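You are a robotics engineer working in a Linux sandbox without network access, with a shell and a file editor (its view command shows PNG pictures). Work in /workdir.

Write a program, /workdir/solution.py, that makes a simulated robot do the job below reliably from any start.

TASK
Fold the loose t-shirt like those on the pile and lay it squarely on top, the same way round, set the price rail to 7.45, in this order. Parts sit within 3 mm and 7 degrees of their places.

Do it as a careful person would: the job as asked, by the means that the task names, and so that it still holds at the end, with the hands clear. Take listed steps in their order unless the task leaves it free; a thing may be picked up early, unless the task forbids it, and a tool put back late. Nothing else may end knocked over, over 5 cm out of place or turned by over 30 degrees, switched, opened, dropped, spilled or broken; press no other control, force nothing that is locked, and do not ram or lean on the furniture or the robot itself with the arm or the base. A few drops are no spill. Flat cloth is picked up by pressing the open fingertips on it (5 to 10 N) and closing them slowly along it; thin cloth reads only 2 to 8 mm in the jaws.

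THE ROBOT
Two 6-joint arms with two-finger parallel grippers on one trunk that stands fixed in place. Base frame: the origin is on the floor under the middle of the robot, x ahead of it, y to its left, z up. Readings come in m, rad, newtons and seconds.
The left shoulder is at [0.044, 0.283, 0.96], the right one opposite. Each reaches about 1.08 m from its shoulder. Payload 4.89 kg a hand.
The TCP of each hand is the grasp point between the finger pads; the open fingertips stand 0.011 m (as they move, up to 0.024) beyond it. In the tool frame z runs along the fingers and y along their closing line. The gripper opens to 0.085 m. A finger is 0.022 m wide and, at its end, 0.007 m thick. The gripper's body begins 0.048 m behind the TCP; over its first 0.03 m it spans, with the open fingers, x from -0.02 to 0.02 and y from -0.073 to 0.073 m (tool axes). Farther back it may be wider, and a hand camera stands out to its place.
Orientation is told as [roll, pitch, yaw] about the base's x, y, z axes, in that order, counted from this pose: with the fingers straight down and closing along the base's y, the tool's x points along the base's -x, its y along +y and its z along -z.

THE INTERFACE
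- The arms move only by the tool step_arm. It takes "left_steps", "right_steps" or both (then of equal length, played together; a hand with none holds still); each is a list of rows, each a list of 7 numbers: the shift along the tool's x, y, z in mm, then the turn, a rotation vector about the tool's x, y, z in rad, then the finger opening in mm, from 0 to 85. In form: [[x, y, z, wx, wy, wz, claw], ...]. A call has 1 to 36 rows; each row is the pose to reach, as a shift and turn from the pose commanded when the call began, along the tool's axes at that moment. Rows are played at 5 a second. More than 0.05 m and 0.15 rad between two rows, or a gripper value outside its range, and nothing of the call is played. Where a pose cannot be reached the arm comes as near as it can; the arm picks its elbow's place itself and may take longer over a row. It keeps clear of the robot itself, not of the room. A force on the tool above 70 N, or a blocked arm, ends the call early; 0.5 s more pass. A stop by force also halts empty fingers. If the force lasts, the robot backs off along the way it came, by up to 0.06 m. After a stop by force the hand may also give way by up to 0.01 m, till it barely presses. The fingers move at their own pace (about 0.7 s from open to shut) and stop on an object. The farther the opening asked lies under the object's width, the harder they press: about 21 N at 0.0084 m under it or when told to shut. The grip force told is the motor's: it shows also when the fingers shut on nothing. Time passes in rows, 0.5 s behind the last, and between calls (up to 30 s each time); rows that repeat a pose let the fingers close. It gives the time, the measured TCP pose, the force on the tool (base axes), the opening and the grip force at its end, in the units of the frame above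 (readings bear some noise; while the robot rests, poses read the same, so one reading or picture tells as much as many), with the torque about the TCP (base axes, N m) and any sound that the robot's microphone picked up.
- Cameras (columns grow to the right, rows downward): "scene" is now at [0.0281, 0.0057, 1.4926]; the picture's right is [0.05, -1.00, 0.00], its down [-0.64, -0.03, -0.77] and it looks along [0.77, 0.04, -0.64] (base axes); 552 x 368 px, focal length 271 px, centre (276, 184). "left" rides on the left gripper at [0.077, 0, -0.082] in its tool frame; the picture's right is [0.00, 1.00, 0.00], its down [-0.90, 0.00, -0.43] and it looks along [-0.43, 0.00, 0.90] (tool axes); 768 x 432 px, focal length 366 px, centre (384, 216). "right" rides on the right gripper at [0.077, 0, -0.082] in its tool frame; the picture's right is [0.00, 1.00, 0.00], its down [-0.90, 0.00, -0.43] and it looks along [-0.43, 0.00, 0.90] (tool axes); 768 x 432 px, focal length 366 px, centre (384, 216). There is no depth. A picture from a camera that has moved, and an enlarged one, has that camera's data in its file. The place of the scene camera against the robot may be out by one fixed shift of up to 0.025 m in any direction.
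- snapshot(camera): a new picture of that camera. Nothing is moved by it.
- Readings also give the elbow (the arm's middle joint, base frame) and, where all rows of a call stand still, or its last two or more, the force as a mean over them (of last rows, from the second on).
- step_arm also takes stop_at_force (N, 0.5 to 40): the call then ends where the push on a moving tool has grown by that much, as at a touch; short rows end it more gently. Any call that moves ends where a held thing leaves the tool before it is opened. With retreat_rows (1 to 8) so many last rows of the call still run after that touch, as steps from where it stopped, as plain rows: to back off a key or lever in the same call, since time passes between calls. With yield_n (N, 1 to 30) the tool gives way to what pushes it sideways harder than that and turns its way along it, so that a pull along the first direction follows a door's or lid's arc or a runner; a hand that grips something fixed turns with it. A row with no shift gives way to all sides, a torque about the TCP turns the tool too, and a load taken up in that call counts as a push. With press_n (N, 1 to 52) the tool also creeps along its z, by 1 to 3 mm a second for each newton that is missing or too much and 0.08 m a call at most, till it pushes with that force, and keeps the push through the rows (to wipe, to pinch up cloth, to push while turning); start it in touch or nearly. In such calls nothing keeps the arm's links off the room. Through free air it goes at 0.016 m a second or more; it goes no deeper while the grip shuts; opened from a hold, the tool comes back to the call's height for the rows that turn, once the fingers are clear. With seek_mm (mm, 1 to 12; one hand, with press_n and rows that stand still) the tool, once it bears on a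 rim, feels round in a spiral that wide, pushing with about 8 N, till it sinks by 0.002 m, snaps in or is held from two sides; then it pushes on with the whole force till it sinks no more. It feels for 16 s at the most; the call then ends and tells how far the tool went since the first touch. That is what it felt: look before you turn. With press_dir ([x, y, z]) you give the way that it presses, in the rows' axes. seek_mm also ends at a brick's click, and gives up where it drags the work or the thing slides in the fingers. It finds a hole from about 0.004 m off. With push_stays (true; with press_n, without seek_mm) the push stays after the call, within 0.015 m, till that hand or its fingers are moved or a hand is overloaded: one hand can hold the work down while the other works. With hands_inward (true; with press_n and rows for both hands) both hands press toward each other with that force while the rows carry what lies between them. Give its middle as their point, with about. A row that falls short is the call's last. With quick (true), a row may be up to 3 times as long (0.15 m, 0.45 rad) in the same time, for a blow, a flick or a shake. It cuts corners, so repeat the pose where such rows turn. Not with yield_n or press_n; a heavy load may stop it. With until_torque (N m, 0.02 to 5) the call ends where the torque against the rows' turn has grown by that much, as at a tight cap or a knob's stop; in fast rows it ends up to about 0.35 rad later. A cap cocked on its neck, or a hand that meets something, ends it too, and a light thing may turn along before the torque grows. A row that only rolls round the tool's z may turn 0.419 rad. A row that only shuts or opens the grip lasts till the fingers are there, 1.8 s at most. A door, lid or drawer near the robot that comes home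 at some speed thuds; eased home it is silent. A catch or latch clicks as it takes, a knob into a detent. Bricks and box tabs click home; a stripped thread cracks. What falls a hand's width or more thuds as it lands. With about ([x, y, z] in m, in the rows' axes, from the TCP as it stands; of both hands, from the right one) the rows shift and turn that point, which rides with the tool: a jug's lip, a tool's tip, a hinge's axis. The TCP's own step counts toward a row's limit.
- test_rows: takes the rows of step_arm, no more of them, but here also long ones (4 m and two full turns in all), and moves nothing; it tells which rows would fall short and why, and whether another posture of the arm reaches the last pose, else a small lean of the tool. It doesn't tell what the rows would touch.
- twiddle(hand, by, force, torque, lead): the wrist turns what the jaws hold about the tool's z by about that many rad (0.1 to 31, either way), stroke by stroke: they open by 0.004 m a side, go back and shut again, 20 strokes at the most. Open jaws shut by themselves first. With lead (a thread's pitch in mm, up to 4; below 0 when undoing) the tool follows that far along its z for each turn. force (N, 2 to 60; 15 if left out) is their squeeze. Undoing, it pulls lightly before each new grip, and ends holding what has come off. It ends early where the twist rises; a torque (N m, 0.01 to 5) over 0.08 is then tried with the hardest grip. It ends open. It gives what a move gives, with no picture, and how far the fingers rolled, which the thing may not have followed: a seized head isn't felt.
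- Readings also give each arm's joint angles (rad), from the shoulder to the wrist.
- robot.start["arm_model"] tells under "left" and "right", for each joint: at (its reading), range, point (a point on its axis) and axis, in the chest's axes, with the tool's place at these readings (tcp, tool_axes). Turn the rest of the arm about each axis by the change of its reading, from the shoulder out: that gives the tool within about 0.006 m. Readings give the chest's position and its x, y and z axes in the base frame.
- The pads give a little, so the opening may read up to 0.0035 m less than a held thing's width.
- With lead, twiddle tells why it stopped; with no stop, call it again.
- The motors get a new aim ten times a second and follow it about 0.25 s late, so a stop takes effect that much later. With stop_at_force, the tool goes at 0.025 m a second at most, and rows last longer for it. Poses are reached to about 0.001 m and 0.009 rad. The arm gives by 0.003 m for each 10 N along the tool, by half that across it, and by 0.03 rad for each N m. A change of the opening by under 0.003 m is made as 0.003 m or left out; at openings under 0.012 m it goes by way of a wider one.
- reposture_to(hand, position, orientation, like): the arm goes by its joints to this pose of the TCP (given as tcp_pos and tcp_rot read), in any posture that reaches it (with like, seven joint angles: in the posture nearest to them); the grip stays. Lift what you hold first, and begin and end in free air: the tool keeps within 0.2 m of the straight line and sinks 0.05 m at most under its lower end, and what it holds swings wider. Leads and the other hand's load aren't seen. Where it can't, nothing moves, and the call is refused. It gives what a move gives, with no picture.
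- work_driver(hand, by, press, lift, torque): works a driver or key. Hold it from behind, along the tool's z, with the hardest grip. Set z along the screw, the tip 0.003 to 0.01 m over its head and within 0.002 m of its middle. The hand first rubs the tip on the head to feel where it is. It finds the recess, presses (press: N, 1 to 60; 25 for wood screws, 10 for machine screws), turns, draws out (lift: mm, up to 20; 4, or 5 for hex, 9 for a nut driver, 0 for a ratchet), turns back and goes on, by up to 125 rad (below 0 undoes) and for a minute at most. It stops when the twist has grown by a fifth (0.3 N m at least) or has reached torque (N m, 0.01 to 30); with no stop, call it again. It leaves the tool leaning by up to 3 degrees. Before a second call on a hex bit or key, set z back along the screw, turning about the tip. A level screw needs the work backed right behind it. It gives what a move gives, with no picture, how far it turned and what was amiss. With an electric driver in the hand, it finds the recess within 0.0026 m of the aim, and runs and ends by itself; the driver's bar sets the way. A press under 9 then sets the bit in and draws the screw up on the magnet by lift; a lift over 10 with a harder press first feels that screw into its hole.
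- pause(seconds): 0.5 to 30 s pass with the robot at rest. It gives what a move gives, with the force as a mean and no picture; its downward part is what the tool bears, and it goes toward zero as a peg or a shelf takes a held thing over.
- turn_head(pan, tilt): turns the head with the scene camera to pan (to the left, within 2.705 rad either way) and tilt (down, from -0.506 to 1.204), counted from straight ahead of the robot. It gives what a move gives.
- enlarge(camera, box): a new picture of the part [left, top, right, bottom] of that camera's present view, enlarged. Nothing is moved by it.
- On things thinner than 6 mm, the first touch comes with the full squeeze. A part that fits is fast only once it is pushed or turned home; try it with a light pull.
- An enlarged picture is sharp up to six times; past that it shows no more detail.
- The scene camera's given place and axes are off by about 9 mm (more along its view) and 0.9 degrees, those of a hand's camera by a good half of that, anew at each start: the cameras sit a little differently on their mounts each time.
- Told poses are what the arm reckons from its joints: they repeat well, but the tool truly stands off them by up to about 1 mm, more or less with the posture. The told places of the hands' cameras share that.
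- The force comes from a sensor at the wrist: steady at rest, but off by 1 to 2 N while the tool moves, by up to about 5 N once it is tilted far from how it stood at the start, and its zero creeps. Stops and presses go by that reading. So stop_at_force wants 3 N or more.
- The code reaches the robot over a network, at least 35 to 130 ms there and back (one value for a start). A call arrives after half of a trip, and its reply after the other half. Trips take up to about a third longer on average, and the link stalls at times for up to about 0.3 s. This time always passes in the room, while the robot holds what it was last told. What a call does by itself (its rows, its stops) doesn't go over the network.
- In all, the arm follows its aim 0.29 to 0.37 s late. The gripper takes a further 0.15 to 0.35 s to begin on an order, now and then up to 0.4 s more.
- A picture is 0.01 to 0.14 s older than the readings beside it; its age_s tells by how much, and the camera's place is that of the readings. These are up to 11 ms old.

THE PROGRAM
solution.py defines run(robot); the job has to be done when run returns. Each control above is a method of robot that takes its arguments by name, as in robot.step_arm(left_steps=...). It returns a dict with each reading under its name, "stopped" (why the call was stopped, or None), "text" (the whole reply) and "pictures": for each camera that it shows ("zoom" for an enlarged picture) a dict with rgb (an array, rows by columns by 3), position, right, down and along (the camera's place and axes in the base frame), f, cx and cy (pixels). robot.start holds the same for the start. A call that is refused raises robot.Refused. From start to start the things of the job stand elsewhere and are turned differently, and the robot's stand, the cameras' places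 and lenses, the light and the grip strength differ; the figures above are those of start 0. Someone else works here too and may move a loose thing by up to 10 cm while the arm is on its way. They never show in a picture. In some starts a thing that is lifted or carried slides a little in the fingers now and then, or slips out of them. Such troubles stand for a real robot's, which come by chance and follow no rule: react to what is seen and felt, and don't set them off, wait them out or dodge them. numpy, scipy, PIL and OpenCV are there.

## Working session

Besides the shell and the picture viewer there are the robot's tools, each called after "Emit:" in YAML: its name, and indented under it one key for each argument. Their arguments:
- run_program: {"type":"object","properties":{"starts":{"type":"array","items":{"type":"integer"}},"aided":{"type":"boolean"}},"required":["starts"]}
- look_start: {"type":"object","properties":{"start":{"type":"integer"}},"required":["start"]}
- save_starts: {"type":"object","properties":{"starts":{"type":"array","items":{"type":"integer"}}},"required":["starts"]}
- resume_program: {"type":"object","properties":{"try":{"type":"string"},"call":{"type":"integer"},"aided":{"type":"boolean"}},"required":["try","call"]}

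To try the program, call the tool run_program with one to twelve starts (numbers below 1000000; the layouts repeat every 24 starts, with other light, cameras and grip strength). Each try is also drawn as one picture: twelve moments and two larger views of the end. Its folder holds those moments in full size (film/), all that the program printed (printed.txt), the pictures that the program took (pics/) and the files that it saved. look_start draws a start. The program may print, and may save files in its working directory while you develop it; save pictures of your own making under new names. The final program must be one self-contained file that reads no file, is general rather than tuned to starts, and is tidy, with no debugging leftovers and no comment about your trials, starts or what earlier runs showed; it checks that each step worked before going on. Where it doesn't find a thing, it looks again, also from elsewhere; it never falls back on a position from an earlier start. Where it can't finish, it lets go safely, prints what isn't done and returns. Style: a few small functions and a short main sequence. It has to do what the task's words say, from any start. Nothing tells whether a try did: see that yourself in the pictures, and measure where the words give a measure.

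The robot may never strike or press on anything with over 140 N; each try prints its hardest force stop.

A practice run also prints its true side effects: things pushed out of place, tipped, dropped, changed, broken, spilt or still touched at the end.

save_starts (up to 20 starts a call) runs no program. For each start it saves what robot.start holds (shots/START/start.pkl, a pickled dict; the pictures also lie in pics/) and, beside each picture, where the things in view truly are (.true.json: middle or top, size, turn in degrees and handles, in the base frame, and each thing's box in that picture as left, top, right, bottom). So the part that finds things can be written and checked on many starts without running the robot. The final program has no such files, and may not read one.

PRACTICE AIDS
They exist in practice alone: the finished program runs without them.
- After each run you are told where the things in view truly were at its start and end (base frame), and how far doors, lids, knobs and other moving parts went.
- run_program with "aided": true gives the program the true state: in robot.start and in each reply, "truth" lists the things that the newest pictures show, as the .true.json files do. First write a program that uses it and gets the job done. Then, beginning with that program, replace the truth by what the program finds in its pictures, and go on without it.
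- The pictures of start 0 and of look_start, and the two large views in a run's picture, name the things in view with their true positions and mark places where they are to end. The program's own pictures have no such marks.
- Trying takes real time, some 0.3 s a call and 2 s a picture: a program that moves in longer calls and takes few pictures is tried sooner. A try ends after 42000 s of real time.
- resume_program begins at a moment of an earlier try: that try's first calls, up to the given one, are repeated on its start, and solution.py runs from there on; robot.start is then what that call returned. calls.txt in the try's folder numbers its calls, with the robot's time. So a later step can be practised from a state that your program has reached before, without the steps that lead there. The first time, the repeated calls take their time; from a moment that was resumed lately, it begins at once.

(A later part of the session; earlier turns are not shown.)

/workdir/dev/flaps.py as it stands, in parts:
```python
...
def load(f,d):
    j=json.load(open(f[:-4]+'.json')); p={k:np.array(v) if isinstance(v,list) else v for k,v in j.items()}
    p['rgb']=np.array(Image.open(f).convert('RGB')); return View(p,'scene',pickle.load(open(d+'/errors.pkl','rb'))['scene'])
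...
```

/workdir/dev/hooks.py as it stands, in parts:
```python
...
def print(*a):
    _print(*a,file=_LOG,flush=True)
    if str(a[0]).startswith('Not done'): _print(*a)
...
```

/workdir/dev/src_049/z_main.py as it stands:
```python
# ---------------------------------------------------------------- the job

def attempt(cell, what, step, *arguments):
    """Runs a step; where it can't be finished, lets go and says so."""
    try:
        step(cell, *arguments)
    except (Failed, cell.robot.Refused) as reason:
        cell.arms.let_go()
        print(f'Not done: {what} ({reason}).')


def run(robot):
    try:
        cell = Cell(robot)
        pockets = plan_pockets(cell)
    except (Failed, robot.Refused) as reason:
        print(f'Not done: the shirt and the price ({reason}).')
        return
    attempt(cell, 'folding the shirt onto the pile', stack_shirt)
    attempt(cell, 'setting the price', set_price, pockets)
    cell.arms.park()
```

```bash
cd /workdir && cat src/a_motion.py && cat dev/build.sh && ls runs | tail -15
```

```text
"""Fold the loose t-shirt, lay it on the pile and set the price rail to 7.45.

Points are in the robot's base frame, except that heights count from the table top.
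"""
from collections import namedtuple

import cv2
import numpy as np
from numpy import radians
from scipy import ndimage
from scipy.optimize import least_squares
from scipy.spatial.transform import Rotation


class Failed(Exception):
    """A step could not be done."""


# ---------------------------------------------------------------- geometry

UP = np.array([0.0, 0.0, 1.0])
SIDES = {'left': 1, 'right': -1}
ARM_BASE = {'left': np.array([0.06, 0.42]), 'right': np.array([0.06, -0.42])}
PARKED = {'left': np.array([0.57, 0.68, 0.26]), 'right': np.array([0.57, -0.58, 0.26])}
SHOULDER_HEIGHT = 0.96
ROUGH_TABLE_HEIGHT = 0.74  # the cameras are calibrated to it; the arms measure the true height by touch
FINGERS_DOWN = np.diag([-1.0, 1.0, -1.0])
FINGERTIP = 0.0235  # how far the shut fingertips stand beyond the TCP


def about(axis, angle):
    return Rotation.from_euler(axis, angle).as_matrix()


def wrapped(angle, period=2 * np.pi):
    return (angle + period / 2) % period - period / 2


def bearing(vector):
    return np.arctan2(vector[1], vector[0])


def aim(heading=0.0, pitch=0.0, roll=0.0, spin=0.0):
    """Tool axes: fingers down and spun, then tipped leftward by roll and forward by pitch."""
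    return about('z', heading) @ about('y', -pitch) @ about('x', roll) @ about('z', spin) @ FINGERS_DOWN


class Place:
    """A level frame on the table: u runs ahead along its angle, v to the left."""

    def __init__(self, xy, angle):
        self.xy, self.angle = np.array(xy[:2], float), angle
        self.u, self.v = about('z', angle).T[:2]

    def __call__(self, u=0.0, v=0.0, height=0.0):
        return np.array([*self.xy, height]) + u * self.u + v * self.v

    def points(self, local):
        return local @ np.array([self.u, self.v, UP]) + self()

    def toward(self, other, share):
        return Place(self.xy + share * (other.xy - self.xy), self.angle + share * (other.angle - self.angle))

    def near(self, other, distance, degrees):
        return np.linalg.norm(self.xy - other.xy) < distance and abs(self.angle - other.angle) < radians(degrees)


def placed(point, at, angle):
    """The place, turned by angle, whose own point (u, v) lies at the given spot."""
    return Place(np.array(at) - Place((0, 0), angle)(*point)[:2], angle)


class Pose(namedtuple('Pose', 'tip axes opening')):
    """A hand: where its fingertips are when shut, its tool axes and its opening in mm."""

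    def moved(self, by):
        return self._replace(tip=self.tip + by)

    def opened(self, opening):
        return self._replace(opening=opening)

    @property
    def tcp(self):
        return self.tip - FINGERTIP * self.axes[:, 2]


def drawn_back(opening):
    """How far the fingertips stand behind where they are when shut."""
    return 0.0125 * (opening / 85) ** 2


def touching(point, axes, opening=0):
    """The pose in which the lowest edge of the fingertips is at the point."""
    edge = 0.010 * np.clip(-3 * axes[2, 0], -1, 1)
    return Pose(point + axes @ [-edge, 0, drawn_back(opening)], axes, opening)


# ---------------------------------------------------------------- moving the arms

def tilt_and_yaw(hand, pose):
    """The tool's tilt and its yaw, the latter within the range of the last joint."""
    fingers = pose.axes[:, 2]
    tilt = np.cross(-UP, fingers)
    tilt *= np.arccos(np.clip(-fingers[2], -1, 1)) / (np.linalg.norm(tilt) + 1e-12)
    level = Rotation.from_rotvec(-tilt).as_matrix() @ pose.axes @ FINGERS_DOWN
    outward = bearing(pose.tip[:2] - ARM_BASE[hand])
    return np.array([*tilt[:2], outward + wrapped(bearing(level[:, 0]) - outward)])


def blend(hand, a, b, share):
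    x, y, yaw = (1 - share) * tilt_and_yaw(hand, a) + share * tilt_and_yaw(hand, b)
    axes = Rotation.from_rotvec([x, y, 0]).as_matrix() @ aim(yaw)
    return Pose(a.tip + share * (b.tip - a.tip), axes, a.opening + share * (b.opening - a.opening))


class Arms:
    """Plays poses on the two arms and keeps track of where they are."""

    def __init__(self, robot):
        self.robot, self.table, self.reply = robot, ROUGH_TABLE_HEIGHT, robot.start
        self.pose = {hand: self.measured(hand, min(85, self.width(hand))) for hand in SIDES}

    def width(self, hand):
        return 1000 * self.reply[hand + '_width']

    def measured(self, hand, opening=0):
        axes = Rotation.from_euler('xyz', self.reply[hand + '_tcp_rot']).as_matrix() @ FINGERS_DOWN
        return Pose(self.reply[hand + '_tcp_pos'] + FINGERTIP * axes[:, 2] - self.table * UP, axes, opening)

    def reaches(self, hand, pose):
        """Whether the pose leaves the elbow a little bent."""
        fingers = pose.axes[:, 2]
        wrist = pose.tcp - 0.242 * fingers - [*ARM_BASE[hand], SHOULDER_HEIGHT - self.table]
        out = np.linalg.norm(wrist[:2])
        plane = bearing(wrist) + SIDES[hand] * np.arcsin(0.134 / out)
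        link = np.array([-fingers[2], fingers[:2] @ [np.cos(plane), np.sin(plane)]])
        return np.linalg.norm([np.sqrt(out ** 2 - 0.134 ** 2), wrist[2]] - 0.1 * link / np.linalg.norm(link)) < 0.798

    def least_pitch(self, hand, poses_at, most=38):
        """The smallest pitch at which all the poses that go with it are within reach."""
        return next((pitch for pitch in radians(np.arange(most + 1))
                     if all(self.reaches(hand, pose) for pose in poses_at(pitch))), radians(most))

    def go(self, stops, step=0.045, **options):
        """Takes the hands through the stops (each a dict of poses by hand); tells whether they arrived."""
        now = {hand: self.pose[hand] for stop in stops for hand in stop}
        rows = []
        for stop in stops:
            goal = {**now, **stop}
            shift = max(np.linalg.norm(goal[h].tcp - now[h].tcp) for h in now)
            turn = max(np.linalg.norm(tilt_and_yaw(h, goal[h]) - tilt_and_yaw(h, now[h])) for h in now)
            count = 1 + int(max(shift / step, turn / 0.14))
            rows += [{h: blend(h, now[h], goal[h], i / count) for h in now} for i in range(1, count + 1)]
            now = goal
        return all(self.play(rows[i:i + 36], **options) for i in range(0, len(rows), 36))

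    def move(self, hand, *poses, **options):
        return self.go([{hand: pose} for pose in poses], **options)

    def play(self, rows, **options):
        steps = {}
        for hand in rows[0]:
            start = self.pose[hand]
            steps[hand + '_steps'] = [[*(1000 * start.axes.T @ (row[hand].tcp - start.tcp)).tolist(),
                                       *Rotation.from_matrix(start.axes.T @ row[hand].axes).as_rotvec().tolist(),
                                       float(row[hand].opening)] for row in rows]
        self.reply = self.robot.step_arm(**steps, **options)
        arrived = not self.reply['stopped']
        for hand, goal in rows[-1].items():
            actual = self.measured(hand, goal.opening)
            miss = np.linalg.norm(actual.tip - goal.tip)
            arrived = arrived and miss < (0.04 if 'press_n' in options else 0.015)
            self.pose[hand] = goal if arrived and 'press_n' not in options else actual
        return arrived

    def lift(self, height=0.12, hands=SIDES):
        """Raises those of the hands that are lower than the height."""
        for _ in range(3):
            low = {h: self.pose[h].moved((height - self.pose[h].tip[2]) * UP) for h in hands
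                   if self.pose[h].tip[2] < height - 0.01}
            if not low or self.go([low]):
                return

    def let_go(self, hands=SIDES):
        self.play([{h: self.pose[h].opened(min(85, max(30, self.width(h) + 12))) for h in hands}] * 3)
        self.lift(hands=hands)

    def park(self):
        """Takes both hands out of the scene camera's view of the table."""
        for _ in range(3):
            self.lift()
            away = {h: Pose(tip, aim(), self.pose[h].opening) for h, tip in PARKED.items()
                    if np.linalg.norm(self.pose[h].tip - tip) > 0.02}
            if not away or self.go([away]):
                return


def carried(pose, start, now):
    """The pose that goes along with a thing as it moves from start to now."""
    turn = about('z', now.angle - start.angle)
    return Pose(now() + turn @ (pose.tip - start()), turn @ pose.axes, pose.opening)


def shifted(poses, by):
    return {hand: pose.moved(by) for hand, pose in poses.items()}


def opened(poses, opening):
    return {hand: pose.opened(opening) for hand, pose in poses.items()}


cd /workdir; cat src/[a-y]_*.py > solution.py; if [ -n "$1" ]; then cat dev/hooks.py "$@" >> solution.py; else cat src/z_main.py >> solution.py; fi; python3 -m py_compile solution.py
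053_start1026
053_start1035
053_start1036
053_start1051
053_start2002
054_start2010
054_start2011
054_start2012
054_start2013
054_start2014
054_start2015
054_start2016
054_start2017
054_start2018
054_start2019
```

```bash
cd /workdir && ls runs/054_start2010 && cat runs/054_start2010/printed.txt && python3 dev/pp.py solution.py && cat src/c_cell.py
```

```text
calls.txt
film
film.png
pics
printed.txt
solution.py
Not done: folding the shirt onto the pile (the pile is out of reach).
('right', Pose(tip=array([ 0.90637436, -0.12821954,  0.012     ]), axes=array([[-6.54240682e-01,  7.38485494e-01,  1.63120523e-01],
       [ 7.16549319e-01,  6.74269364e-01, -1.78655811e-01],
       [-2.41921896e-01, -5.37174517e-17, -9.70295726e-01]]), opening=0), Pose(tip=array([ 0.95289089, -0.17916621,  0.012     ]), axes=array([[-6.54240682e-01,  7.38485494e-01,  1.63120523e-01],
       [ 7.16549319e-01,  6.74269364e-01, -1.78655811e-01],
       [-2.41921896e-01, -5.37174517e-17, -9.70295726e-01]]), opening=0))
(0.969, -0.273, -33) 13 41 [[-2, -6, 28], [16, 43, 30], [19, 32, 10], [1, 5, 26], [8, -9, 28], [16, -20, 8]]
(0.958, -0.249, -33) 11 39 [[12, -8, 26], [19, 23, 20], [6, 52, 26], [-2, 15, 25], [20, 40, 15], [5, 47, 26]]
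(0.986, -0.197, -25) 13 39 [[11, 44, 14], [10, 38, 7], [15, 44, 18], [3, 58, 10], [19, 45, 5], [13, 27, 14]]
(0.992, -0.239, 24) 7 39 [[11, 50, -20], [18, -24, -5], [17, -27, -20], [12, 50, -11], [11, 29, -16], [17, 34, -2]]
(1.03, -0.24, 5) 8 37 [[20, 53, -3], [13, 22, -3], [14, 38, -2], [11, -30, -2], [13, 49, -2], [10, 39, -3]]
(0.896, -0.325, -4) 2 36 [[16, 20, 0], [16, 27, 3]]
(1.01, -0.24, 10) 6 31 [[2, 59, -3], [14, -29, -4], [1, 58, -2], [14, 33, -7], [14, 42, -6], [2, 33, -5]]
(0.946, -0.197, 30) 4 44 [[20, 29, -15], [18, -23, -23], [20, -23, -8], [20, 35, -18]]
(0.98, -0.107, -20) 9 43 [[19, 22, 16], [15, 24, 16], [15, 39, 11], [19, 57, 18], [19, -26, 3], [14, -29, 0]]
# ---------------------------------------------------------------- the work place

Sighting = namedtuple('Sighting', 'misfit place kind')
SHIRT_SIDE, RAIL_SIDE = (0.83, 0.25), (0.8, -0.23)
LOOKOUTS = [Pose(np.array([0.66, 0.08, 0.39]), aim(radians(20), radians(12)), 85),
            Pose(np.array([0.62, -0.25, 0.32]), aim(), 85),
            Pose(np.array([0.74, -0.28, 0.30]), aim(radians(90)), 85),
            Pose(np.array([0.74, -0.12, 0.30]), aim(radians(-90)), 85)]


class Cell:
    """The robot at its table: the arms, the calibrated cameras and what is known of the table."""

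    def __init__(self, robot):
        self.robot, self.arms = robot, Arms(robot)
        self.errors = dict.fromkeys(('right', 'scene'), np.zeros(6))
        self.last_seen = self.pile_outline = None
        robot.turn_head(pan=0.0, tilt=0.7)
        self.overview = self.snapshot('scene')
        views = []
        for lower in (0.0, 0.06):
            views += [self.overlook(SHIRT_SIDE), self.overlook(RAIL_SIDE)]
            views += [self.look_from(pose.moved(-lower * UP)) for pose in LOOKOUTS]
            self.errors.update(calibrate(views))
            if self.errors['right'].any():
                break
        else:
            raise Failed('the cameras could not be calibrated')
        self.near_edge, self.right_edge = table_edges(views[-2:])
        self.top = np.array([[x, y, 0] for x in (self.near_edge, 1.25) for y in (self.right_edge, 0.8)])
        self.feel_table()

    def snapshot(self, camera):
        return View(self.robot.snapshot(camera=camera)['pictures'][camera], camera, self.errors[camera])

    def zoom(self, xy, span=0.8):
        half = span * self.overview.focal * np.array([1 / 2, 1 / 3])
        middle = np.clip(self.overview.pixels(np.array([*xy[:2], 0])), half, 2 * self.overview.middle - half)
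        box = np.concatenate([middle - half, middle + half]).astype(int).tolist()
        return View(self.robot.enlarge(camera='scene', box=box)['pictures']['zoom'], 'scene', self.errors['scene'])

    def overlook(self, xy, span=0.8):
        """An enlarged scene picture with the hands out of the way."""
        self.arms.park()
        self.last_seen = self.zoom(xy, span), xy, span
        return self.last_seen[0]

    def cloth_has_moved(self):
        """Whether cloth now lies where the last overlook showed bare table."""
        before, xy, span = self.last_seen
        bare = ndimage.binary_erosion(before.mask('table'), iterations=4)
        return np.sum(bare & self.zoom(xy, span).mask('yellow')) > 300

    def look_from(self, pose):
        self.arms.move('right', pose, pose)
        return self.snapshot('right')

    def survey(self):
        """Views of the right half of the table, each taken only when the ones before were not enough."""
        yield self.overlook(RAIL_SIDE)
        for pose in LOOKOUTS[::-1]:
            yield self.look_from(pose)

    def free_spot(self, allowed, near, room):
        """The allowed spot of bare table that has room around it, is well off the edges and is nearest to a point."""
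        bare = bare_table(self.overlook(RAIL_SIDE))
        x, y = RASTER[..., 0], RASTER[..., 1]
        clear = CELL * ndimage.distance_transform_edt(bare | (x < self.near_edge + 0.005))
        margin = np.minimum(x - self.near_edge, y - self.right_edge)
        allowed = allowed & (margin > 0.04) & (x < 0.88)
        cost = np.hypot(x - near[0], y - near[1]) + 60 * np.maximum(room - clear, 0) + 8 * np.maximum(0.1 - margin, 0)
        return RASTER[allowed][cost[allowed].argmin()]

    def feel_table(self):
        arms = self.arms
        spot = self.free_spot(RASTER[..., 1] < 0.05, near=RAIL_SIDE, room=0.06)
        arms.move('right', Pose(spot + 0.12 * UP, aim(), 0), Pose(spot + 0.025 * UP, aim(), 0))
        arms.move('right', Pose(spot - 0.025 * UP, aim(), 0), step=0.002, stop_at_force=3)
        if not arms.reply['stopped']:
            raise Failed('the table top was not felt')
        arms.table += arms.pose['right'].tip[2] + 0.0003 * arms.reply['right_contact_force'][2]
        arms.pose = {hand: arms.measured(hand, pose.opening) for hand, pose in arms.pose.items()}
        arms.lift()

    def sightings(self, view, colour, shapes, angles, worst):
        """All fair matches of the shapes, given by kind, to the patches of the colour on the table."""
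        mask = view.painted(colour) & view.covered_by(np.vstack([self.top, self.top + 0.055 * UP]))
        matches = [Sighting(*fit(view, pixels, shape, angles), kind) for pixels in blobs(mask, 2) + blobs(mask, 5)
                   for kind, shape in shapes.items() if 0.6 < size_ratio(view, pixels, shape) < 1.7]
        return [match for match in matches if match.misfit < worst]

    def find(self, views, colour, shape, angles, good):
        """The place of a thing by the first view that shows it well, else by the best of them, or None."""
        seen = []
        for view in views:
            seen += self.sightings(view, colour, {colour: shape}, angles, 2 * good)
            if any(match.misfit < good for match in seen):
                break
        return min(seen, key=lambda match: match.misfit).place if seen else None
```

```bash
cd /workdir && cat src/d_shirt.py; cat dev/hooks.py; cat dev/g13.py; cat dev/rb.sh
```

```text
# ---------------------------------------------------------------- handling cloth

def vee(frame, u, height, pitch=0, opening=0, apart=0.031):
    """Both hands at u, leaning outward so that they can come close together, their jaws closing along u."""
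    axes = {hand: aim(frame.angle, radians(pitch), radians(-30 * side), -np.pi / 2) for hand, side in SIDES.items()}
    return {hand: Pose(frame(u, side * apart, height), axes[hand], opening) for hand, side in SIDES.items()}


def approach(cell, poses):
    """Brings the hands to just above the poses; tells whether they are there and the cloth still lies as seen."""
    cell.arms.lift()
    cell.arms.go([shifted(poses, 0.09 * UP)])
    return cell.arms.go([shifted(poses, 0.008 * UP)]) and not cell.cloth_has_moved()


def slide(cell, hand, point, heading, path):
    """Presses the open fingertips on a thing and draws it over the table along a path of places."""
    arms = cell.arms

    def poses_at(pitch):
        return [carried(touching(point, aim(heading, pitch), 85), path[0], place) for place in path]

    there = approach(cell, {hand: poses_at(arms.least_pitch(hand, poses_at))[0]})
    if there:
        places = [path[0]] * 4
        for a, b in zip(path, path[1:]):
            count = 1 + int(max(np.linalg.norm(b.xy - a.xy) / 0.015, abs(b.angle - a.angle) / 0.135))
            places += [a.toward(b, i / count) for i in range(1, count + 1)]
        arms.play([{hand: carried(arms.pose[hand], path[0], place)} for place in (places + path[-1:])[:36]], press_n=10)
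    arms.lift()
    return there


def pinch(cell, poses, toward):
    """Presses the open fingertips on the cloth and shuts them along it, toward the finger that stands still."""
    arms = cell.arms
    if not approach(cell, poses):
        return False
    arms.play([{h: arms.pose[h].moved(toward[h] * share * pose.opening / 2000).opened((1 - share) * pose.opening)
                for h, pose in poses.items()} for share in (0, 0, 0, 1 / 3, 2 / 3, 1, 1, 1)], press_n=7)
    return holds_cloth(arms)


def holds_cloth(arms, thicker_than=1.5):
    return all(arms.width(hand) > thicker_than for hand in SIDES)


def release(arms, wipes):
    """Opens the jaws, wipes each hand as given, to lay the edge flat or slip out of it, and rises."""
    path = [(share, 0) for share in (0, 0.5, 0.5, 0.67, 0.83, 1)] + [(1, up) for up in (0.02, 0.05, 0.08)]
    arms.play([{hand: arms.pose[hand].moved(share * wipe + up * UP).opened(30) for hand, wipe in wipes.items()}
               for share, up in path])


# ---------------------------------------------------------------- folding the shirt

# Half outlines of the shirt, with u from the hem to the collar and v from its middle line.
SPREAD = [(0, 0.1665), (0.249, 0.204), (0.340, 0.259), (0.408, 0.138), (0.45, 0.052)]
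FOLDED = [(-0.003, 0.088), (0.44, 0.09), (0.447, 0.055)]
CUFF_GRIP, CUFF_SLANT, HEM_GRIP = (0.318, 0.234), radians(31), (0.011, 0.1565)
PACKET_LENGTH, OVERHANG = 0.235, 0.032


def outline(left, right, thickness):
    return prism(left + [(u, -v) for u, v in right], 0.001, thickness)


STAGES = {'open': outline(SPREAD, SPREAD, 0.003), 'half': outline(SPREAD, FOLDED, 0.004),
          'strip': outline(FOLDED, FOLDED, 0.006), 'packet': block(PACKET_LENGTH, 0.185, 0.002, 0.014)}


def shirt_views(cell):
    yield cell.overlook(SHIRT_SIDE)
    yield cell.overlook(SHIRT_SIDE, 1.4)
    yield cell.look_from(LOOKOUTS[0])


def see_shirt(cell):
    """A view of the shirt, which is the leftmost yellow patch beside the pile, and its pixels."""
    for view in shirt_views(cell):
        pixel = np.linalg.norm(view.place - [*SHIRT_SIDE, 0]) / view.focal
        cloth = view.mask('yellow') & ~view.covered_by(cell.pile_outline)
        patches = blobs(cloth, round(0.016 / pixel), 0.005 / pixel ** 2)
        if patches:
            return view, max(patches, key=lambda pixels: view.points(pixels).mean(0)[1])
    raise Failed('the shirt was not found')


def find_shirt(cell, stages, angle):
    """The shirt's place and at which of the stages of folding it is."""
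    view, pixels = see_shirt(cell)
    shirt = min((Sighting(*fit(view, pixels, STAGES[stage], angle + radians([-15, 15])), stage)
                 for stage in stages), key=lambda s: s.misfit)
    if shirt.misfit > 0.02:
        raise Failed('the shirt does not lie in a shape that can be folded')
    return shirt


def crowding(shirt):
    """How far left the shirt's middle line passes the robot; the arms get in each other's way if too far."""
    return shirt(-0.32)[1]


def draw_rightward(cell, shirt, grip_v, limit, least_angle=-np.pi):
    """Pulls the shirt by its right side, swinging it about a point near the collar, until there is room to fold."""
    swing = max((crowding(shirt) - limit) / 0.87, least_angle - shirt.angle)
    pivot, angle = max((crowding(shirt) - limit) / swing - 0.32, 0.36), shirt.angle + swing
    goal = Place((cell.near_edge + 0.025 + 0.1665 * abs(np.sin(angle)), limit + 0.32 * np.sin(angle)), angle)
    slide(cell, 'left', shirt(0.24 - 0.025 / (pivot - 0.23), grip_v, 0.004), shirt.angle - np.pi / 2, [shirt, goal])


def swung_over(shirt, side, u, v, line, share, rise):
    """Where the point (u, v) of a side is when that has turned by a share of its way about the fold line."""
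    turn, flap = np.pi * share, v - line
    return shirt(u, side * (line + flap * np.cos(turn)), 0.85 * flap * np.sin(turn) + 0.002 + rise * share)


def fold_side(cell, shirt, side):
    """Takes the cuff and the hem corner of one side and folds them over the back."""
    arms = cell.arms
    before, after = (Place(shirt.xy, shirt.angle + way * side * CUFF_SLANT) for way in (1, -1))
    cuff, hem = shirt(CUFF_GRIP[0], side * CUFF_GRIP[1]), shirt(HEM_GRIP[0], side * HEM_GRIP[1])
    first = arms.least_pitch('left', lambda pitch: [touching(cuff, aim(before.angle, pitch))])
    last = arms.least_pitch('left', lambda pitch: [touching(shirt(0.33, -side * 0.05), aim(after.angle, pitch))])
    hem_axes = aim(shirt.angle, radians(20))
    grips = {'left': touching(cuff, aim(before.angle, first), 46), 'right': touching(hem, hem_axes, 46)}
    if not pinch(cell, grips, toward={'left': -side * before.v, 'right': -side * shirt.v}):
        return arms.let_go()

    def hands_at(share):
        cuff_axes = aim(shirt.angle + side * CUFF_SLANT * np.cos(np.pi * share), first + (last - first) * share)
        cuff_rise = 0.013 if side > 0 else 0.010
        return {'left': touching(swung_over(shirt, side, 0.330, 0.214, 0.107, share, cuff_rise), cuff_axes),
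                'right': touching(swung_over(shirt, side, 0.011, 0.1335, 0.088, share, 0.010), hem_axes)}

    arms.go([hands_at(share) for share in np.arange(1, 17) / 16])
    release(arms, {'left': 0.01 * UP - 0.018 * after.u, 'right': -side * 0.03 * shirt.v})


def take_hem(cell, shirt):
    """Scoops up the hem that hangs over the table's edge and shuts the jaws on its faces."""
    edge = Place((cell.near_edge, shirt.xy[1] + np.tan(shirt.angle) * (cell.near_edge - shirt.xy[0])), 0)

    def lower_finger_at(u, height, opening, pitch=70):
        poses = vee(edge, u, height, pitch, opening)
        across = np.cos(radians(pitch)) * edge.u + np.sin(radians(pitch)) * UP
        return {h: p.moved(across * opening / 2000 + drawn_back(opening) * p.axes[:, 2]) for h, p in poses.items()}

    cell.arms.go([lower_finger_at(-0.08, 0.1, 75, 30), lower_finger_at(-0.055, -0.042, 75)])
    cell.arms.go([lower_finger_at(-0.009, -0.042, 75), lower_finger_at(-0.009, -0.002, 70)], step=0.012)
    cell.arms.play([lower_finger_at(-0.009, 0, opening) for opening in (55, 40, 25, 10, 0, 0, 0)])
    return edge if holds_cloth(cell.arms) else None


def fold_hem(cell, shirt):
    """Draws the strip back by its hem and lays the hem on the shoulders."""
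    arms = cell.arms
    edge = take_hem(cell, shirt)
    if not edge:
        return arms.let_go()
    crease = Place(edge() + 0.04 * shirt.u, shirt.angle - radians(1))
    lean = max(arms.least_pitch(hand, lambda pitch: [vee(crease, 0.208, 0.05, np.degrees(pitch))[hand]], 25)
               for hand in SIDES)
    arc = [vee(Place(crease(-0.19 * np.cos(turn) - 0.007 * share), 2 * crease.angle * share), 0,
               (0.19 - 0.025 * share) * np.sin(turn) + 0.018 * share, max(np.degrees(lean), 25 - 82 * share))
           for share, turn in zip(np.linspace(0, 1, 19), np.linspace(radians(45), np.pi, 19))]
    arms.go([vee(edge, -0.012, 0.03, 65), arc[0]], step=0.015)
    arms.go(arc[1:])
    release(arms, dict.fromkeys(SIDES, 0.035 * crease.u))


def work_line(cell):
    """The y along which both hands reach the packet's far end: further right, the further off the table is."""
    return 0.16 - 0.9 * (cell.near_edge - 0.6)


def hang_hem_over(cell, shirt, buckled):
    """Slides the strip until its hem hangs over the table's edge: by its middle to turn it, else by its hem."""
    goal = Place((cell.near_edge - OVERHANG + 0.006, work_line(cell)), -0.05 * shirt.angle)
    pull = buckled or (shirt.xy[0] > goal.xy[0] and abs(shirt.angle) < radians(7))
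    slide(cell, 'left', shirt(0.07 if pull else 0.2, 0, 0.006), shirt.angle, [shirt, goal])


def fold_next(cell, sighting, last_try):
    """Slides the shirt to where its next fold can be made or, if it is there, makes that fold."""
    misfit, shirt, stage = sighting
    if stage == 'open' and crowding(shirt) > 0.24 and not last_try:
        sleeve_clears_pile = (cell.pile_outline[:, 1].max() + 0.02 + 0.259 - 0.205) / 0.66
        draw_rightward(cell, shirt, -0.13, 0.205, sleeve_clears_pile)
    elif stage == 'half' and crowding(shirt) > 0.065 and not last_try:
        draw_rightward(cell, shirt, -0.06, 0.025)
    elif stage != 'strip':
        fold_side(cell, shirt, -1 if stage == 'open' else 1)
    elif last_try or (-0.017 < shirt.xy[0] + OVERHANG - cell.near_edge < 0.009 and abs(shirt.angle) < radians(7)):
        fold_hem(cell, shirt)
    else:
        hang_hem_over(cell, shirt, buckled=misfit > 0.008)


def fold_shirt(cell):
    """Folds both sides in and the hem up, looking after each move; gives the place of the packet."""
    shirt = find_shirt(cell, ['open'], 0)
    for stage, folded in zip(STAGES, list(STAGES)[1:]):
        for move in range(7):
            fold_next(cell, shirt, last_try=move > 3)
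            shirt = find_shirt(cell, [stage, folded], shirt.place.angle)
            if shirt.kind == folded:
                break
        else:
            raise Failed('the shirt could not be picked up to fold it')
    return shirt.place


def crease_grips(crease):
    return {hand: touching(pose.tip, pose.axes, 52) for hand, pose in vee(crease, -0.018, 0, apart=0.043).items()}


def turn_packet(cell, packet):
    """Turns the folded shirt on the table until its crease points away from the robot, within reach of both hands."""
    goal = Place((cell.near_edge + 0.10, 0.19), radians(165))
    for _ in range(4):
        grips = crease_grips(Place(packet(-0.015 - PACKET_LENGTH / 2), packet.angle - np.pi))
        if packet.angle > radians(150) and all(cell.arms.reaches(h, p.moved(0.05 * UP)) for h, p in grips.items()):
            return packet
        turn = 1.04 * (goal.angle - packet.angle)
        turned = slide(cell, 'left', packet(0, 0, 0.015), radians(-10) - turn / 2,
                       [packet, Place(goal.xy, packet.angle + turn)])
        packet = find_shirt(cell, ['packet'], goal.angle if turned else packet.angle).place
    raise Failed('the folded shirt could not be turned round')


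def find_crease(cell, packet):
    """The middle of the packet's crease, with u pointing out of the packet."""
    view, pixels = see_shirt(cell)
    rough = Place(packet.xy, packet.angle - np.pi)
    u, v = ((view.points(pixels, 0.010) - rough()) @ np.array([rough.u, rough.v]).T).T
    middle = np.mean(np.percentile(v[u > u.max() - 0.05], [0.5, 99.5]))
    left, right = (u[abs(v - middle - side * 0.06) < 0.012].max() for side in (1, -1))
    return Place(rough((left + right) / 2, middle), rough.angle + np.arctan2(right - left, 0.12))


_LOG=open('log.txt','w')
_print=print
def print(*a):
    _print(*a,file=_LOG,flush=True)
    if str(a[0]).startswith('Not done'): _print(*a)
np.set_printoptions(precision=3,suppress=True,linewidth=200)
import pickle as _pk, time as _time
_CELL=[None]
def _t(): return 't=%.0f'%_CELL[0].arms.reply['t']
def _fmt(x):
    if isinstance(x,Place): return '(%.3f %.3f %.1f)'%(*x.xy,np.degrees(x.angle))
    if isinstance(x,Sighting): return '%s %.1fmm %s'%({STANDING:'up',FLAT:'FLAT',ON_EDGE:'EDGE'}.get(x.kind,x.kind),1000*x.misfit,_fmt(x.place))
    if isinstance(x,tuple): return ' '.join(map(_fmt,x))
    return str(x)
_play=Arms.play
def play(self,rows,**o):
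    ok=_play(self,rows,**o)
    if not ok and 'stop_at_force' not in o:
        print('  NOT ARRIVED t=%.0f'%self.reply['t'],(self.reply['stopped'] or '')[:70],o,*['%s want %s got %s'%(h,g.tip,self.measured(h).tip) for h,g in rows[-1].items()])
    return ok
Arms.play=play
_feel=Cell.feel_table
def feel(self):
    _CELL[0]=self; _feel(self); _pk.dump(self.errors,open('errors.pkl','wb'))
    _pk.dump((self.near_edge,self.right_edge,self.arms.table,self.overview.picture),open('cell.pkl','wb'))
Cell.feel_table=feel
_zoom=Cell.zoom
_TRUTH={}
def zoom(self,xy,span=0.8):
    _en=self.robot.enlarge
    class R:
        def __getattr__(s,k): return getattr(rob,k)
        def enlarge(s,**k):
            r=rob.enlarge(**k); t=r.get('truth') or []
            if isinstance(t,dict): t=t.get('things') or sum([v['things'] if isinstance(v,dict) else v for v in t.values()],[])
            for x in t: _TRUTH[x['name']]=x
            return r
    rob=self.robot; self.robot=R()
    try: return _zoom(self,xy,span)
    finally: self.robot=rob
Cell.zoom=zoom
_moved=Cell.cloth_has_moved
def moved(self):
    r=_moved(self)
    if r: print('  CLOTH MOVED',_t())
    return r
Cell.cloth_has_moved=moved
def _shirt_truth(P=None):
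    s=_TRUTH.get('yellow t-shirt')
    if not s: return ''
    c=np.array(s['corners'])[:,:2]; e=[c[1]-c[0],c[2]-c[1]]
    if P is None: return ''
    L=lambda p:((np.array(p)[...,:2]-P.xy)@np.array([P.u[:2],P.v[:2]]).T*1000).round().astype(int).tolist()
    return '\n      true corners %s own %s neck %s z %.3f top %.3f'%(L(c),L(s['own_corners']),L(s['neck']),s['neck'][2]-0.74,s['top_z']-0.74)
def _log(name,extra=None):
    f=globals()[name]
    def g(*a,**k):
        r=f(*a,**k); print(name,*[x for x in a if isinstance(x,str)],'->',_fmt(r),_t(),extra(r,*a) if extra else ''); return r
    globals()[name]=g
def _sh(r,cell,*a):
    if r.kind=='packet': _zoom(cell,r.place.xy,0.4)
    return _shirt_truth(r.place) if r.kind in('packet','strip') else ''
_log('find_shirt',_sh); _log('find_crease',lambda r,*a:_shirt_truth(r)); _log('draw_pile'); _log('lay_on_pile'); _log('sticks_out',lambda *a:'rss %d'%(__import__('resource').getrusage(0).ru_maxrss/1024))
def _pl(r,cell,*a):
    if a: _zoom(cell,r.xy,0.35); return _shirt_truth(r)
    return ''
_log('find_pile',_pl)
_log('holds_cloth',lambda r,arms,*a:'%.1f %.1f apart %.4f'%(arms.width('left'),arms.width('right'),np.linalg.norm(arms.pose['left'].tip-arms.pose['right'].tip)/2))
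_log('home_in'); _log('fish_out'); _log('toward_top'); _log('unseated',lambda *a:'rss %d'%(__import__('resource').getrusage(0).ru_maxrss/1024))
_log('seat_tile',lambda r,cell,*a:'foot %.4f w %.1f'%(cell.arms.pose['right'].tip[2]-0.033,cell.arms.width('right')))
_sd=set_down
def set_down(arms,hand,pose,rim=0.0):
    _sd(arms,hand,pose,rim); print('   set_down',hand,pose.tip,'short by %.4f'%(arms.pose[hand].tip[2]-pose.tip[2]),arms.reply[hand+'_contact_force'],'w %.1f'%arms.width(hand),(arms.reply['stopped'] or '')[17:60])
_tt=take_tile
def take_tile(arms,hand,grip,size):
    r=_tt(arms,hand,grip,size)
    if not r: print('   TAKE FAILED',hand,grip.tip,arms.width(hand))
    return r
_lay=lay_on_pile
def lay_on_pile(cell,packet,pile,last_try):
    r=_lay(cell,packet,pile,last_try)
    if r:
        cell.arms.park(); cell.zoom(pile.xy,0.35); print('LAID',_shirt_truth(pile))
    return r
# ---------------------------------------------------------------- the job

def attempt(cell, what, step, *arguments):
    """Runs a step; where it can't be finished, lets go and says so."""
    try:
        step(cell, *arguments)
    except (Failed, cell.robot.Refused) as reason:
        cell.arms.let_go()
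        print(f'Not done: {what} ({reason}).')


def run(robot):
    try:
        cell = Cell(robot)
        pockets = plan_pockets(cell)
    except (Failed, robot.Refused) as reason:
        print(f'Not done: the shirt and the price ({reason}).')
        return
    attempt(cell, 'folding the shirt onto the pile', stack_shirt)
    cell.arms.park()
# rb.sh main.py rundir : build a resume program
sed "s/@@/$2/" $1 > /tmp/m.py; bash /workdir/dev/build.sh dev/res.py /tmp/m.py
```

```bash
cd /workdir && ls shots | head -50 | tr '\n' ' '; python3 - <<'E'
import json,glob,os
seen={}
for d in sorted(glob.glob('shots/*'),key=lambda s:int(os.path.basename(s))):
    n=int(os.path.basename(d))
    f=glob.glob(d+'/pics/*scene*.true.json')
    if not f: continue
    t=json.load(open(f[0]))
    th=t['things'] if isinstance(t,dict) else t
    for x in th:
        if 'pile' in x['name'] and n%24 not in seen:
            seen[n%24]=(n,{k:v for k,v in x.items() if k in('name','middle','top','turn_deg','turn','yaw_deg')})
for k in sorted(seen): print(k,seen[k])
E
grep -l "find_pile" runs/*/log.txt | tail -40 | tr '\n' ' '
```

```text
0 1 10 11 12 120 13 14 144 15 16 168 17 18 19 192 2 20 21 216 22 23 24 240 264 3 4 48 5 6 7 72 8 9 96 runs/045_start1032/log.txt runs/045_start1034/log.txt runs/045_start1035/log.txt runs/045_start1036/log.txt runs/045_start1039/log.txt runs/045_start1040/log.txt runs/045_start1045/log.txt runs/045_start1046/log.txt runs/045_start1047/log.txt runs/045_start1051/log.txt runs/046_start1056/log.txt runs/046_start1063/log.txt runs/046_start1066/log.txt runs/046_start1069/log.txt runs/046_start1071/log.txt runs/046_start1072/log.txt runs/047_start1056/log.txt runs/047_start1063/log.txt runs/047_start1066/log.txt runs/047_start1069/log.txt runs/047_start1071/log.txt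 runs/047_start1072/log.txt runs/048_start1072/log.txt runs/049_start1072/log.txt runs/052_start1006/log.txt runs/052_start1009/log.txt runs/052_start1011/log.txt runs/052_start1013/log.txt runs/052_start1024/log.txt runs/052_start1056/log.txt runs/052_start2000/log.txt runs/052_start2002/log.txt runs/053_start1011/log.txt runs/053_start1018/log.txt runs/053_start1024/log.txt runs/053_start1026/log.txt runs/053_start1035/log.txt runs/053_start1036/log.txt runs/053_start1051/log.txt runs/053_start2002/log.txt 
```

```bash
cd /workdir && python3 - <<'E'
import json,glob,os
f=glob.glob('shots/18/pics/*scene*.true.json')[0]
t=json.load(open(f))
th=t['things'] if isinstance(t,dict) else t
for x in th: print({k:v for k,v in x.items() if k not in('box',)})
E
for d in runs/04[4-9]* runs/05[0-3]*; do [ -f $d/log.txt ] && { n=${d##*start}; c=$(grep -c '^draw_pile' $d/log.txt); [ $c -gt 0 ] && { echo "== $d layout $((n%24))"; grep -E '^(find_pile|draw_pile|lay_on_pile)' $d/log.txt | sed 's/ t=.*//; s/find_pile -> //' | tr '\n' ' '; echo; }; }; done 2>/dev/null | cut -c1-420
```

```text
{'name': 'yellow t-shirt', 'centre': [0.877, 0.276, 0.742], 'corners': [[0.97, 0.015, 0.743], [1.013, 0.518, 0.743], [0.661, 0.462, 0.742], [0.632, 0.13, 0.742]], 'top_z': 0.748, 'own_corners': [[0.632, 0.13, 0.742], [0.661, 0.462, 0.742], [1.013, 0.518, 0.743], [0.97, 0.015, 0.743]], 'lies_open': 1.0, 'neck': [1.079, 0.259, 0.742]}
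{'name': 'price rail', 'centre': [0.688, -0.239, 0.753], 'size': [0.2, 0.052, 0.026], 'yaw': -82.0, 'tilt': 0, 'foot_top_z': [0.74, 0.766]}
{'name': 'green pound tile', 'centre': [0.615, -0.188, 0.766], 'size': [0.03, 0.015, 0.052], 'yaw': 96.0, 'tilt': 0, 'foot_top_z': [0.74, 0.792]}
{'name': 'red seven tile', 'centre': [0.658, 0.014, 0.766], 'size': [0.03, 0.015, 0.052], 'yaw': 24.0, 'tilt': 0, 'foot_top_z': [0.74, 0.792]}
{'name': 'black point tile', 'centre': [0.62, -0.302, 0.766], 'size': [0.03, 0.015, 0.052], 'yaw': -112.0, 'tilt': 0, 'foot_top_z': [0.74, 0.792]}
{'name': 'blue four tile', 'centre': [0.731, -0.015, 0.766], 'size': [0.03, 0.015, 0.052], 'yaw': -138.0, 'tilt': 0, 'foot_top_z': [0.74, 0.792]}
{'name': 'purple five tile', 'centre': [0.768, -0.471, 0.766], 'size': [0.03, 0.015, 0.052], 'yaw': 59.0, 'tilt': 0, 'foot_top_z': [0.74, 0.792]}
{'name': 'folded yellow t-shirt', 'centre': [0.969, -0.275, 0.771], 'size': [0.189, 0.229, 0.021], 'yaw': -121.0, 'tilt': 0, 'foot_top_z': [0.761, 0.782]}
{'name': 'folded yellow t-shirt', 'centre': [0.967, -0.267, 0.75], 'size': [0.189, 0.229, 0.021], 'yaw': -124.0, 'tilt': 0, 'foot_top_z': [0.738, 0.762]}
== runs/044_start1016 layout 8
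(0.914 -0.289 13.7) (0.915 -0.289 14.0) draw_pile -> True (0.916 -0.152 13.2) lay_on_pile -> True (0.915 -0.154 15.9) (0.902 -0.246 7.2) (0.927 -0.288 16.0) (0.927 -0.287 16.0) 
== runs/045_start1032 layout 0
(0.947 -0.197 29.8) (0.947 -0.197 29.7) draw_pile -> True (0.946 -0.114 22.4) lay_on_pile -> True (0.943 -0.120 24.7) (0.950 -0.201 22.5) (0.950 -0.201 22.5) 
== runs/045_start1034 layout 2
(1.010 -0.225 -3.7) (1.010 -0.225 -3.7) draw_pile -> True (0.951 -0.056 3.2) lay_on_pile -> True (0.950 -0.058 2.9) (0.971 -0.152 -1.5) (1.013 -0.228 7.8) (1.013 -0.227 7.8) 
== runs/045_start1035 layout 3
(0.980 -0.106 -20.2) (0.981 -0.106 -20.1) draw_pile -> True (0.950 -0.057 1.8) lay_on_pile -> True (0.945 -0.061 -2.4) (0.973 -0.121 -8.4) (0.973 -0.121 -8.4) 
== runs/045_start1036 layout 4
(0.915 -0.209 -6.9) (0.915 -0.210 -6.9) draw_pile -> True (0.916 -0.122 -0.7) lay_on_pile -> True (0.913 -0.128 -4.8) (0.914 -0.216 -1.9) (0.913 -0.216 0.8) 
== runs/045_start1040 layout 8
(0.913 -0.289 13.7) (0.913 -0.288 13.8) draw_pile -> True (0.914 -0.157 13.0) lay_on_pile -> True (0.913 -0.158 15.8) (0.900 -0.249 6.1) (0.925 -0.291 11.8) (0.924 -0.291 12.1) 
== runs/045_start1045 layout 13
(0.987 -0.204 -16.9) (0.987 -0.204 -17.0) draw_pile -> True (0.952 -0.067 1.5) lay_on_pile -> True (0.952 -0.071 -1.2) (0.960 -0.171 -11.1) (0.982 -0.207 -8.3) (0.979 -0.208 -9.9) 
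== runs/045_start1046 layout 14
(0.961 -0.212 14.7) (0.961 -0.212 14.6) draw_pile -> True (0.950 -0.087 12.8) lay_on_pile -> True (0.947 -0.092 17.9) (0.950 -0.187 12.1) (0.970 -0.221 16.4) (0.970 -0.220 15.8) 
== runs/045_start1051 layout 19
(0.986 -0.198 -25.9) (0.987 -0.197 -25.1) draw_pile -> True (0.948 -0.056 2.5) lay_on_pile -> True (0.945 -0.061 -2.3) (0.957 -0.161 -9.6) (0.985 -0.216 -14.1) (0.984 -0.216 -15.7) 
== runs/046_start1056 layout 0
(0.946 -0.195 29.9) (0.946 -0.195 30.1) draw_pile -> True (0.946 -0.106 18.9) lay_on_pile -> False (0.947 -0.107 18.5) lay_on_pile -> True (0.947 -0.110 22.5) (0.945 -0.197 18.5) (0.946 -0.198 18.4) 
== runs/046_start1066 layout 10
(0.953 -0.144 22.5) (0.953 -0.144 22.4) draw_pile -> True (0.950 -0.097 17.5) lay_on_pile -> True (0.951 -0.099 22.4) (0.945 -0.148 18.4) (0.945 -0.148 18.7) 
== runs/046_start1069 layout 13
(0.987 -0.204 -17.7) (0.987 -0.202 -17.2) draw_pile -> True (0.949 -0.062 2.4) lay_on_pile -> True (0.952 -0.070 -2.6) (0.954 -0.178 -16.8) (0.999 -0.207 -15.8) (0.999 -0.207 -15.9) 
== runs/046_start1072 layout 16
(0.974 -0.118 9.6) (0.974 -0.118 9.6) draw_pile -> True (0.956 -0.070 9.9) lay_on_pile -> True (0.952 -0.074 9.5) (0.978 -0.124 16.8) (0.978 -0.124 16.8) 
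== runs/047_start1056 layout 0
(0.946 -0.195 29.9) (0.947 -0.195 30.0) draw_pile -> True (0.946 -0.119 20.2) lay_on_pile -> False (0.948 -0.119 19.4) lay_on_pile -> True (0.942 -0.116 21.0) (0.954 -0.188 24.5) (0.954 -0.188 24.4) 
== runs/047_start1066 layout 10
(0.953 -0.144 22.7) (0.953 -0.144 22.7) draw_pile -> True (0.951 -0.106 18.1) lay_on_pile -> True (0.947 -0.107 18.8) (0.957 -0.148 21.0) (0.957 -0.149 21.3) 
== runs/047_start1069 layout 13
(0.987 -0.204 -17.6) (0.986 -0.203 -17.2) draw_pile -> True (0.950 -0.063 2.1) lay_on_pile -> True (0.949 -0.059 5.5) (0.957 -0.152 -4.4) (0.983 -0.216 -10.5) (0.983 -0.216 -10.5) 
== runs/048_start1072 layout 16
(0.974 -0.118 9.8) (0.974 -0.118 9.7) draw_pile -> True (0.958 -0.075 10.1) lay_on_pile -> True (0.958 -0.076 10.4) (0.973 -0.123 12.4) (0.973 -0.123 12.6) 
== runs/049_start1072 layout 16
(0.974 -0.118 9.8) (0.974 -0.118 9.7) draw_pile -> True (0.959 -0.078 10.0) lay_on_pile -> True (0.955 -0.077 12.8) (0.977 -0.122 11.7) (0.974 -0.122 13.1) 
== runs/052_start1006 layout 22
(0.897 -0.323 -4.5) (0.897 -0.323 -4.6) draw_pile -> True (0.899 -0.166 -0.1) lay_on_pile -> True (0.903 -0.161 4.2) (0.880 -0.247 -10.3) (0.904 -0.324 -6.5) (0.903 -0.323 -5.9) 
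== runs/052_start1009 layout 1
(0.956 -0.078 2.8) (0.956 -0.082 -0.6) draw_pile -> True (0.951 -0.065 1.8) lay_on_pile -> True (0.949 -0.061 5.6) (0.949 -0.061 5.5) 
== runs/052_start1011 layout 3
(0.982 -0.107 -20.2) (0.981 -0.107 -20.2) draw_pile -> True (0.959 -0.063 -2.0) draw_pile -> True (0.955 -0.057 -1.5) draw_pile -> True (0.953 -0.056 -1.8) lay_on_pile -> True (0.952 -0.051 2.1) (0.971 -0.116 -0.1) (0.971 -0.116 0.0) 
== runs/052_start1013 layout 5
(0.946 -0.246 5.2) (0.946 -0.246 5.1) draw_pile -> True (0.948 -0.085 5.2) lay_on_pile -> True (0.947 -0.085 5.2) (0.937 -0.178 -2.3) (0.955 -0.245 6.0) (0.955 -0.245 6.4) 
== runs/052_start1024 layout 16
(0.974 -0.119 9.8) (0.974 -0.119 9.8) draw_pile -> True (0.960 -0.081 9.4) lay_on_pile -> True (0.956 -0.077 12.8) (0.971 -0.119 13.4) (0.971 -0.120 12.6) 
== runs/052_start1056 layout 0
(0.947 -0.195 30.0) (0.946 -0.195 30.0) draw_pile -> True (0.946 -0.118 20.0) lay_on_pile -> True (0.943 -0.118 22.3) (0.950 -0.197 21.1) (0.950 -0.197 21.1) 
== runs/052_start2000 layout 8
(0.914 -0.289 13.5) (0.914 -0.289 13.8) draw_pile -> True (0.914 -0.164 13.3) lay_on_pile -> True (0.912 -0.163 14.9) (0.911 -0.250 9.5) (0.910 -0.293 8.6) (0.910 -0.293 8.8) 
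== runs/052_start2002 layout 10
(0.953 -0.143 22.8) (0.953 -0.143 22.6) draw_pile -> True (0.950 -0.100 18.4) lay_on_pile -> True (0.946 -0.096 22.6) (0.951 -0.139 20.5) (0.951 -0.139 20.4) 
== runs/053_start1011 layout 3
(0.981 -0.107 -20.3) (0.980 -0.106 -20.0) draw_pile -> True (0.963 -0.066 1.2) draw_pile -> True (0.954 -0.059 0.1) lay_on_pile -> True (0.960 -0.054 4.4) (0.967 -0.112 -2.9) (0.968 -0.112 -3.1) 
== runs/053_start1018 layout 10
(0.953 -0.143 22.9) (0.953 -0.142 22.9) draw_pile -> True (0.949 -0.097 18.0) lay_on_pile -> True (0.948 -0.096 19.5) (0.952 -0.143 18.0) (0.952 -0.143 18.0) 
== runs/053_start1024 layout 16
(0.974 -0.119 10.0) (0.974 -0.119 9.8) draw_pile -> True (0.963 -0.086 10.5) draw_pile -> True (0.958 -0.075 10.0) lay_on_pile -> True (0.956 -0.073 11.0) (0.973 -0.119 11.8) (0.972 -0.120 11.7) 
== runs/053_start1026 layout 18
(0.969 -0.273 -33.3) (0.969 -0.273 -33.4) draw_pile -> True (0.950 -0.068 1.3) lay_on_pile -> True (0.951 -0.068 1.2) (0.942 -0.161 -9.0) (0.950 -0.255 -15.3) (0.959 -0.286 -25.9) (0.960 -0.285 -24.8) 
== runs/053_start1035 layout 3
(0.981 -0.106 -20.1) (0.981 -0.106 -20.1) draw_pile -> True (0.955 -0.061 -0.5) lay_on_pile -> True (0.953 -0.062 -1.9) (0.975 -0.120 -6.2) (0.977 -0.118 -4.6) 
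== runs/053_start1036 layout 4
(0.915 -0.209 -6.8) (0.915 -0.209 -6.8) draw_pile -> True (0.917 -0.121 -0.3) lay_on_pile -> True (0.918 -0.114 5.3) (0.898 -0.200 -8.8) (0.898 -0.200 -8.8) 
== runs/053_start1051 layout 19
(0.987 -0.197 -24.8) (0.985 -0.197 -26.0) draw_pile -> True (0.952 -0.062 2.2) lay_on_pile -> True (0.950 -0.061 2.6) (0.958 -0.156 -6.4) (0.977 -0.217 -16.3) (0.977 -0.217 -16.3) 
== runs/053_start2002 layout 10
(0.953 -0.143 22.9) (0.953 -0.143 22.9) draw_pile -> True (0.951 -0.099 17.9) lay_on_pile -> True (0.947 -0.099 19.2) (0.954 -0.145 19.2) (0.955 -0.145 19.4) 
```

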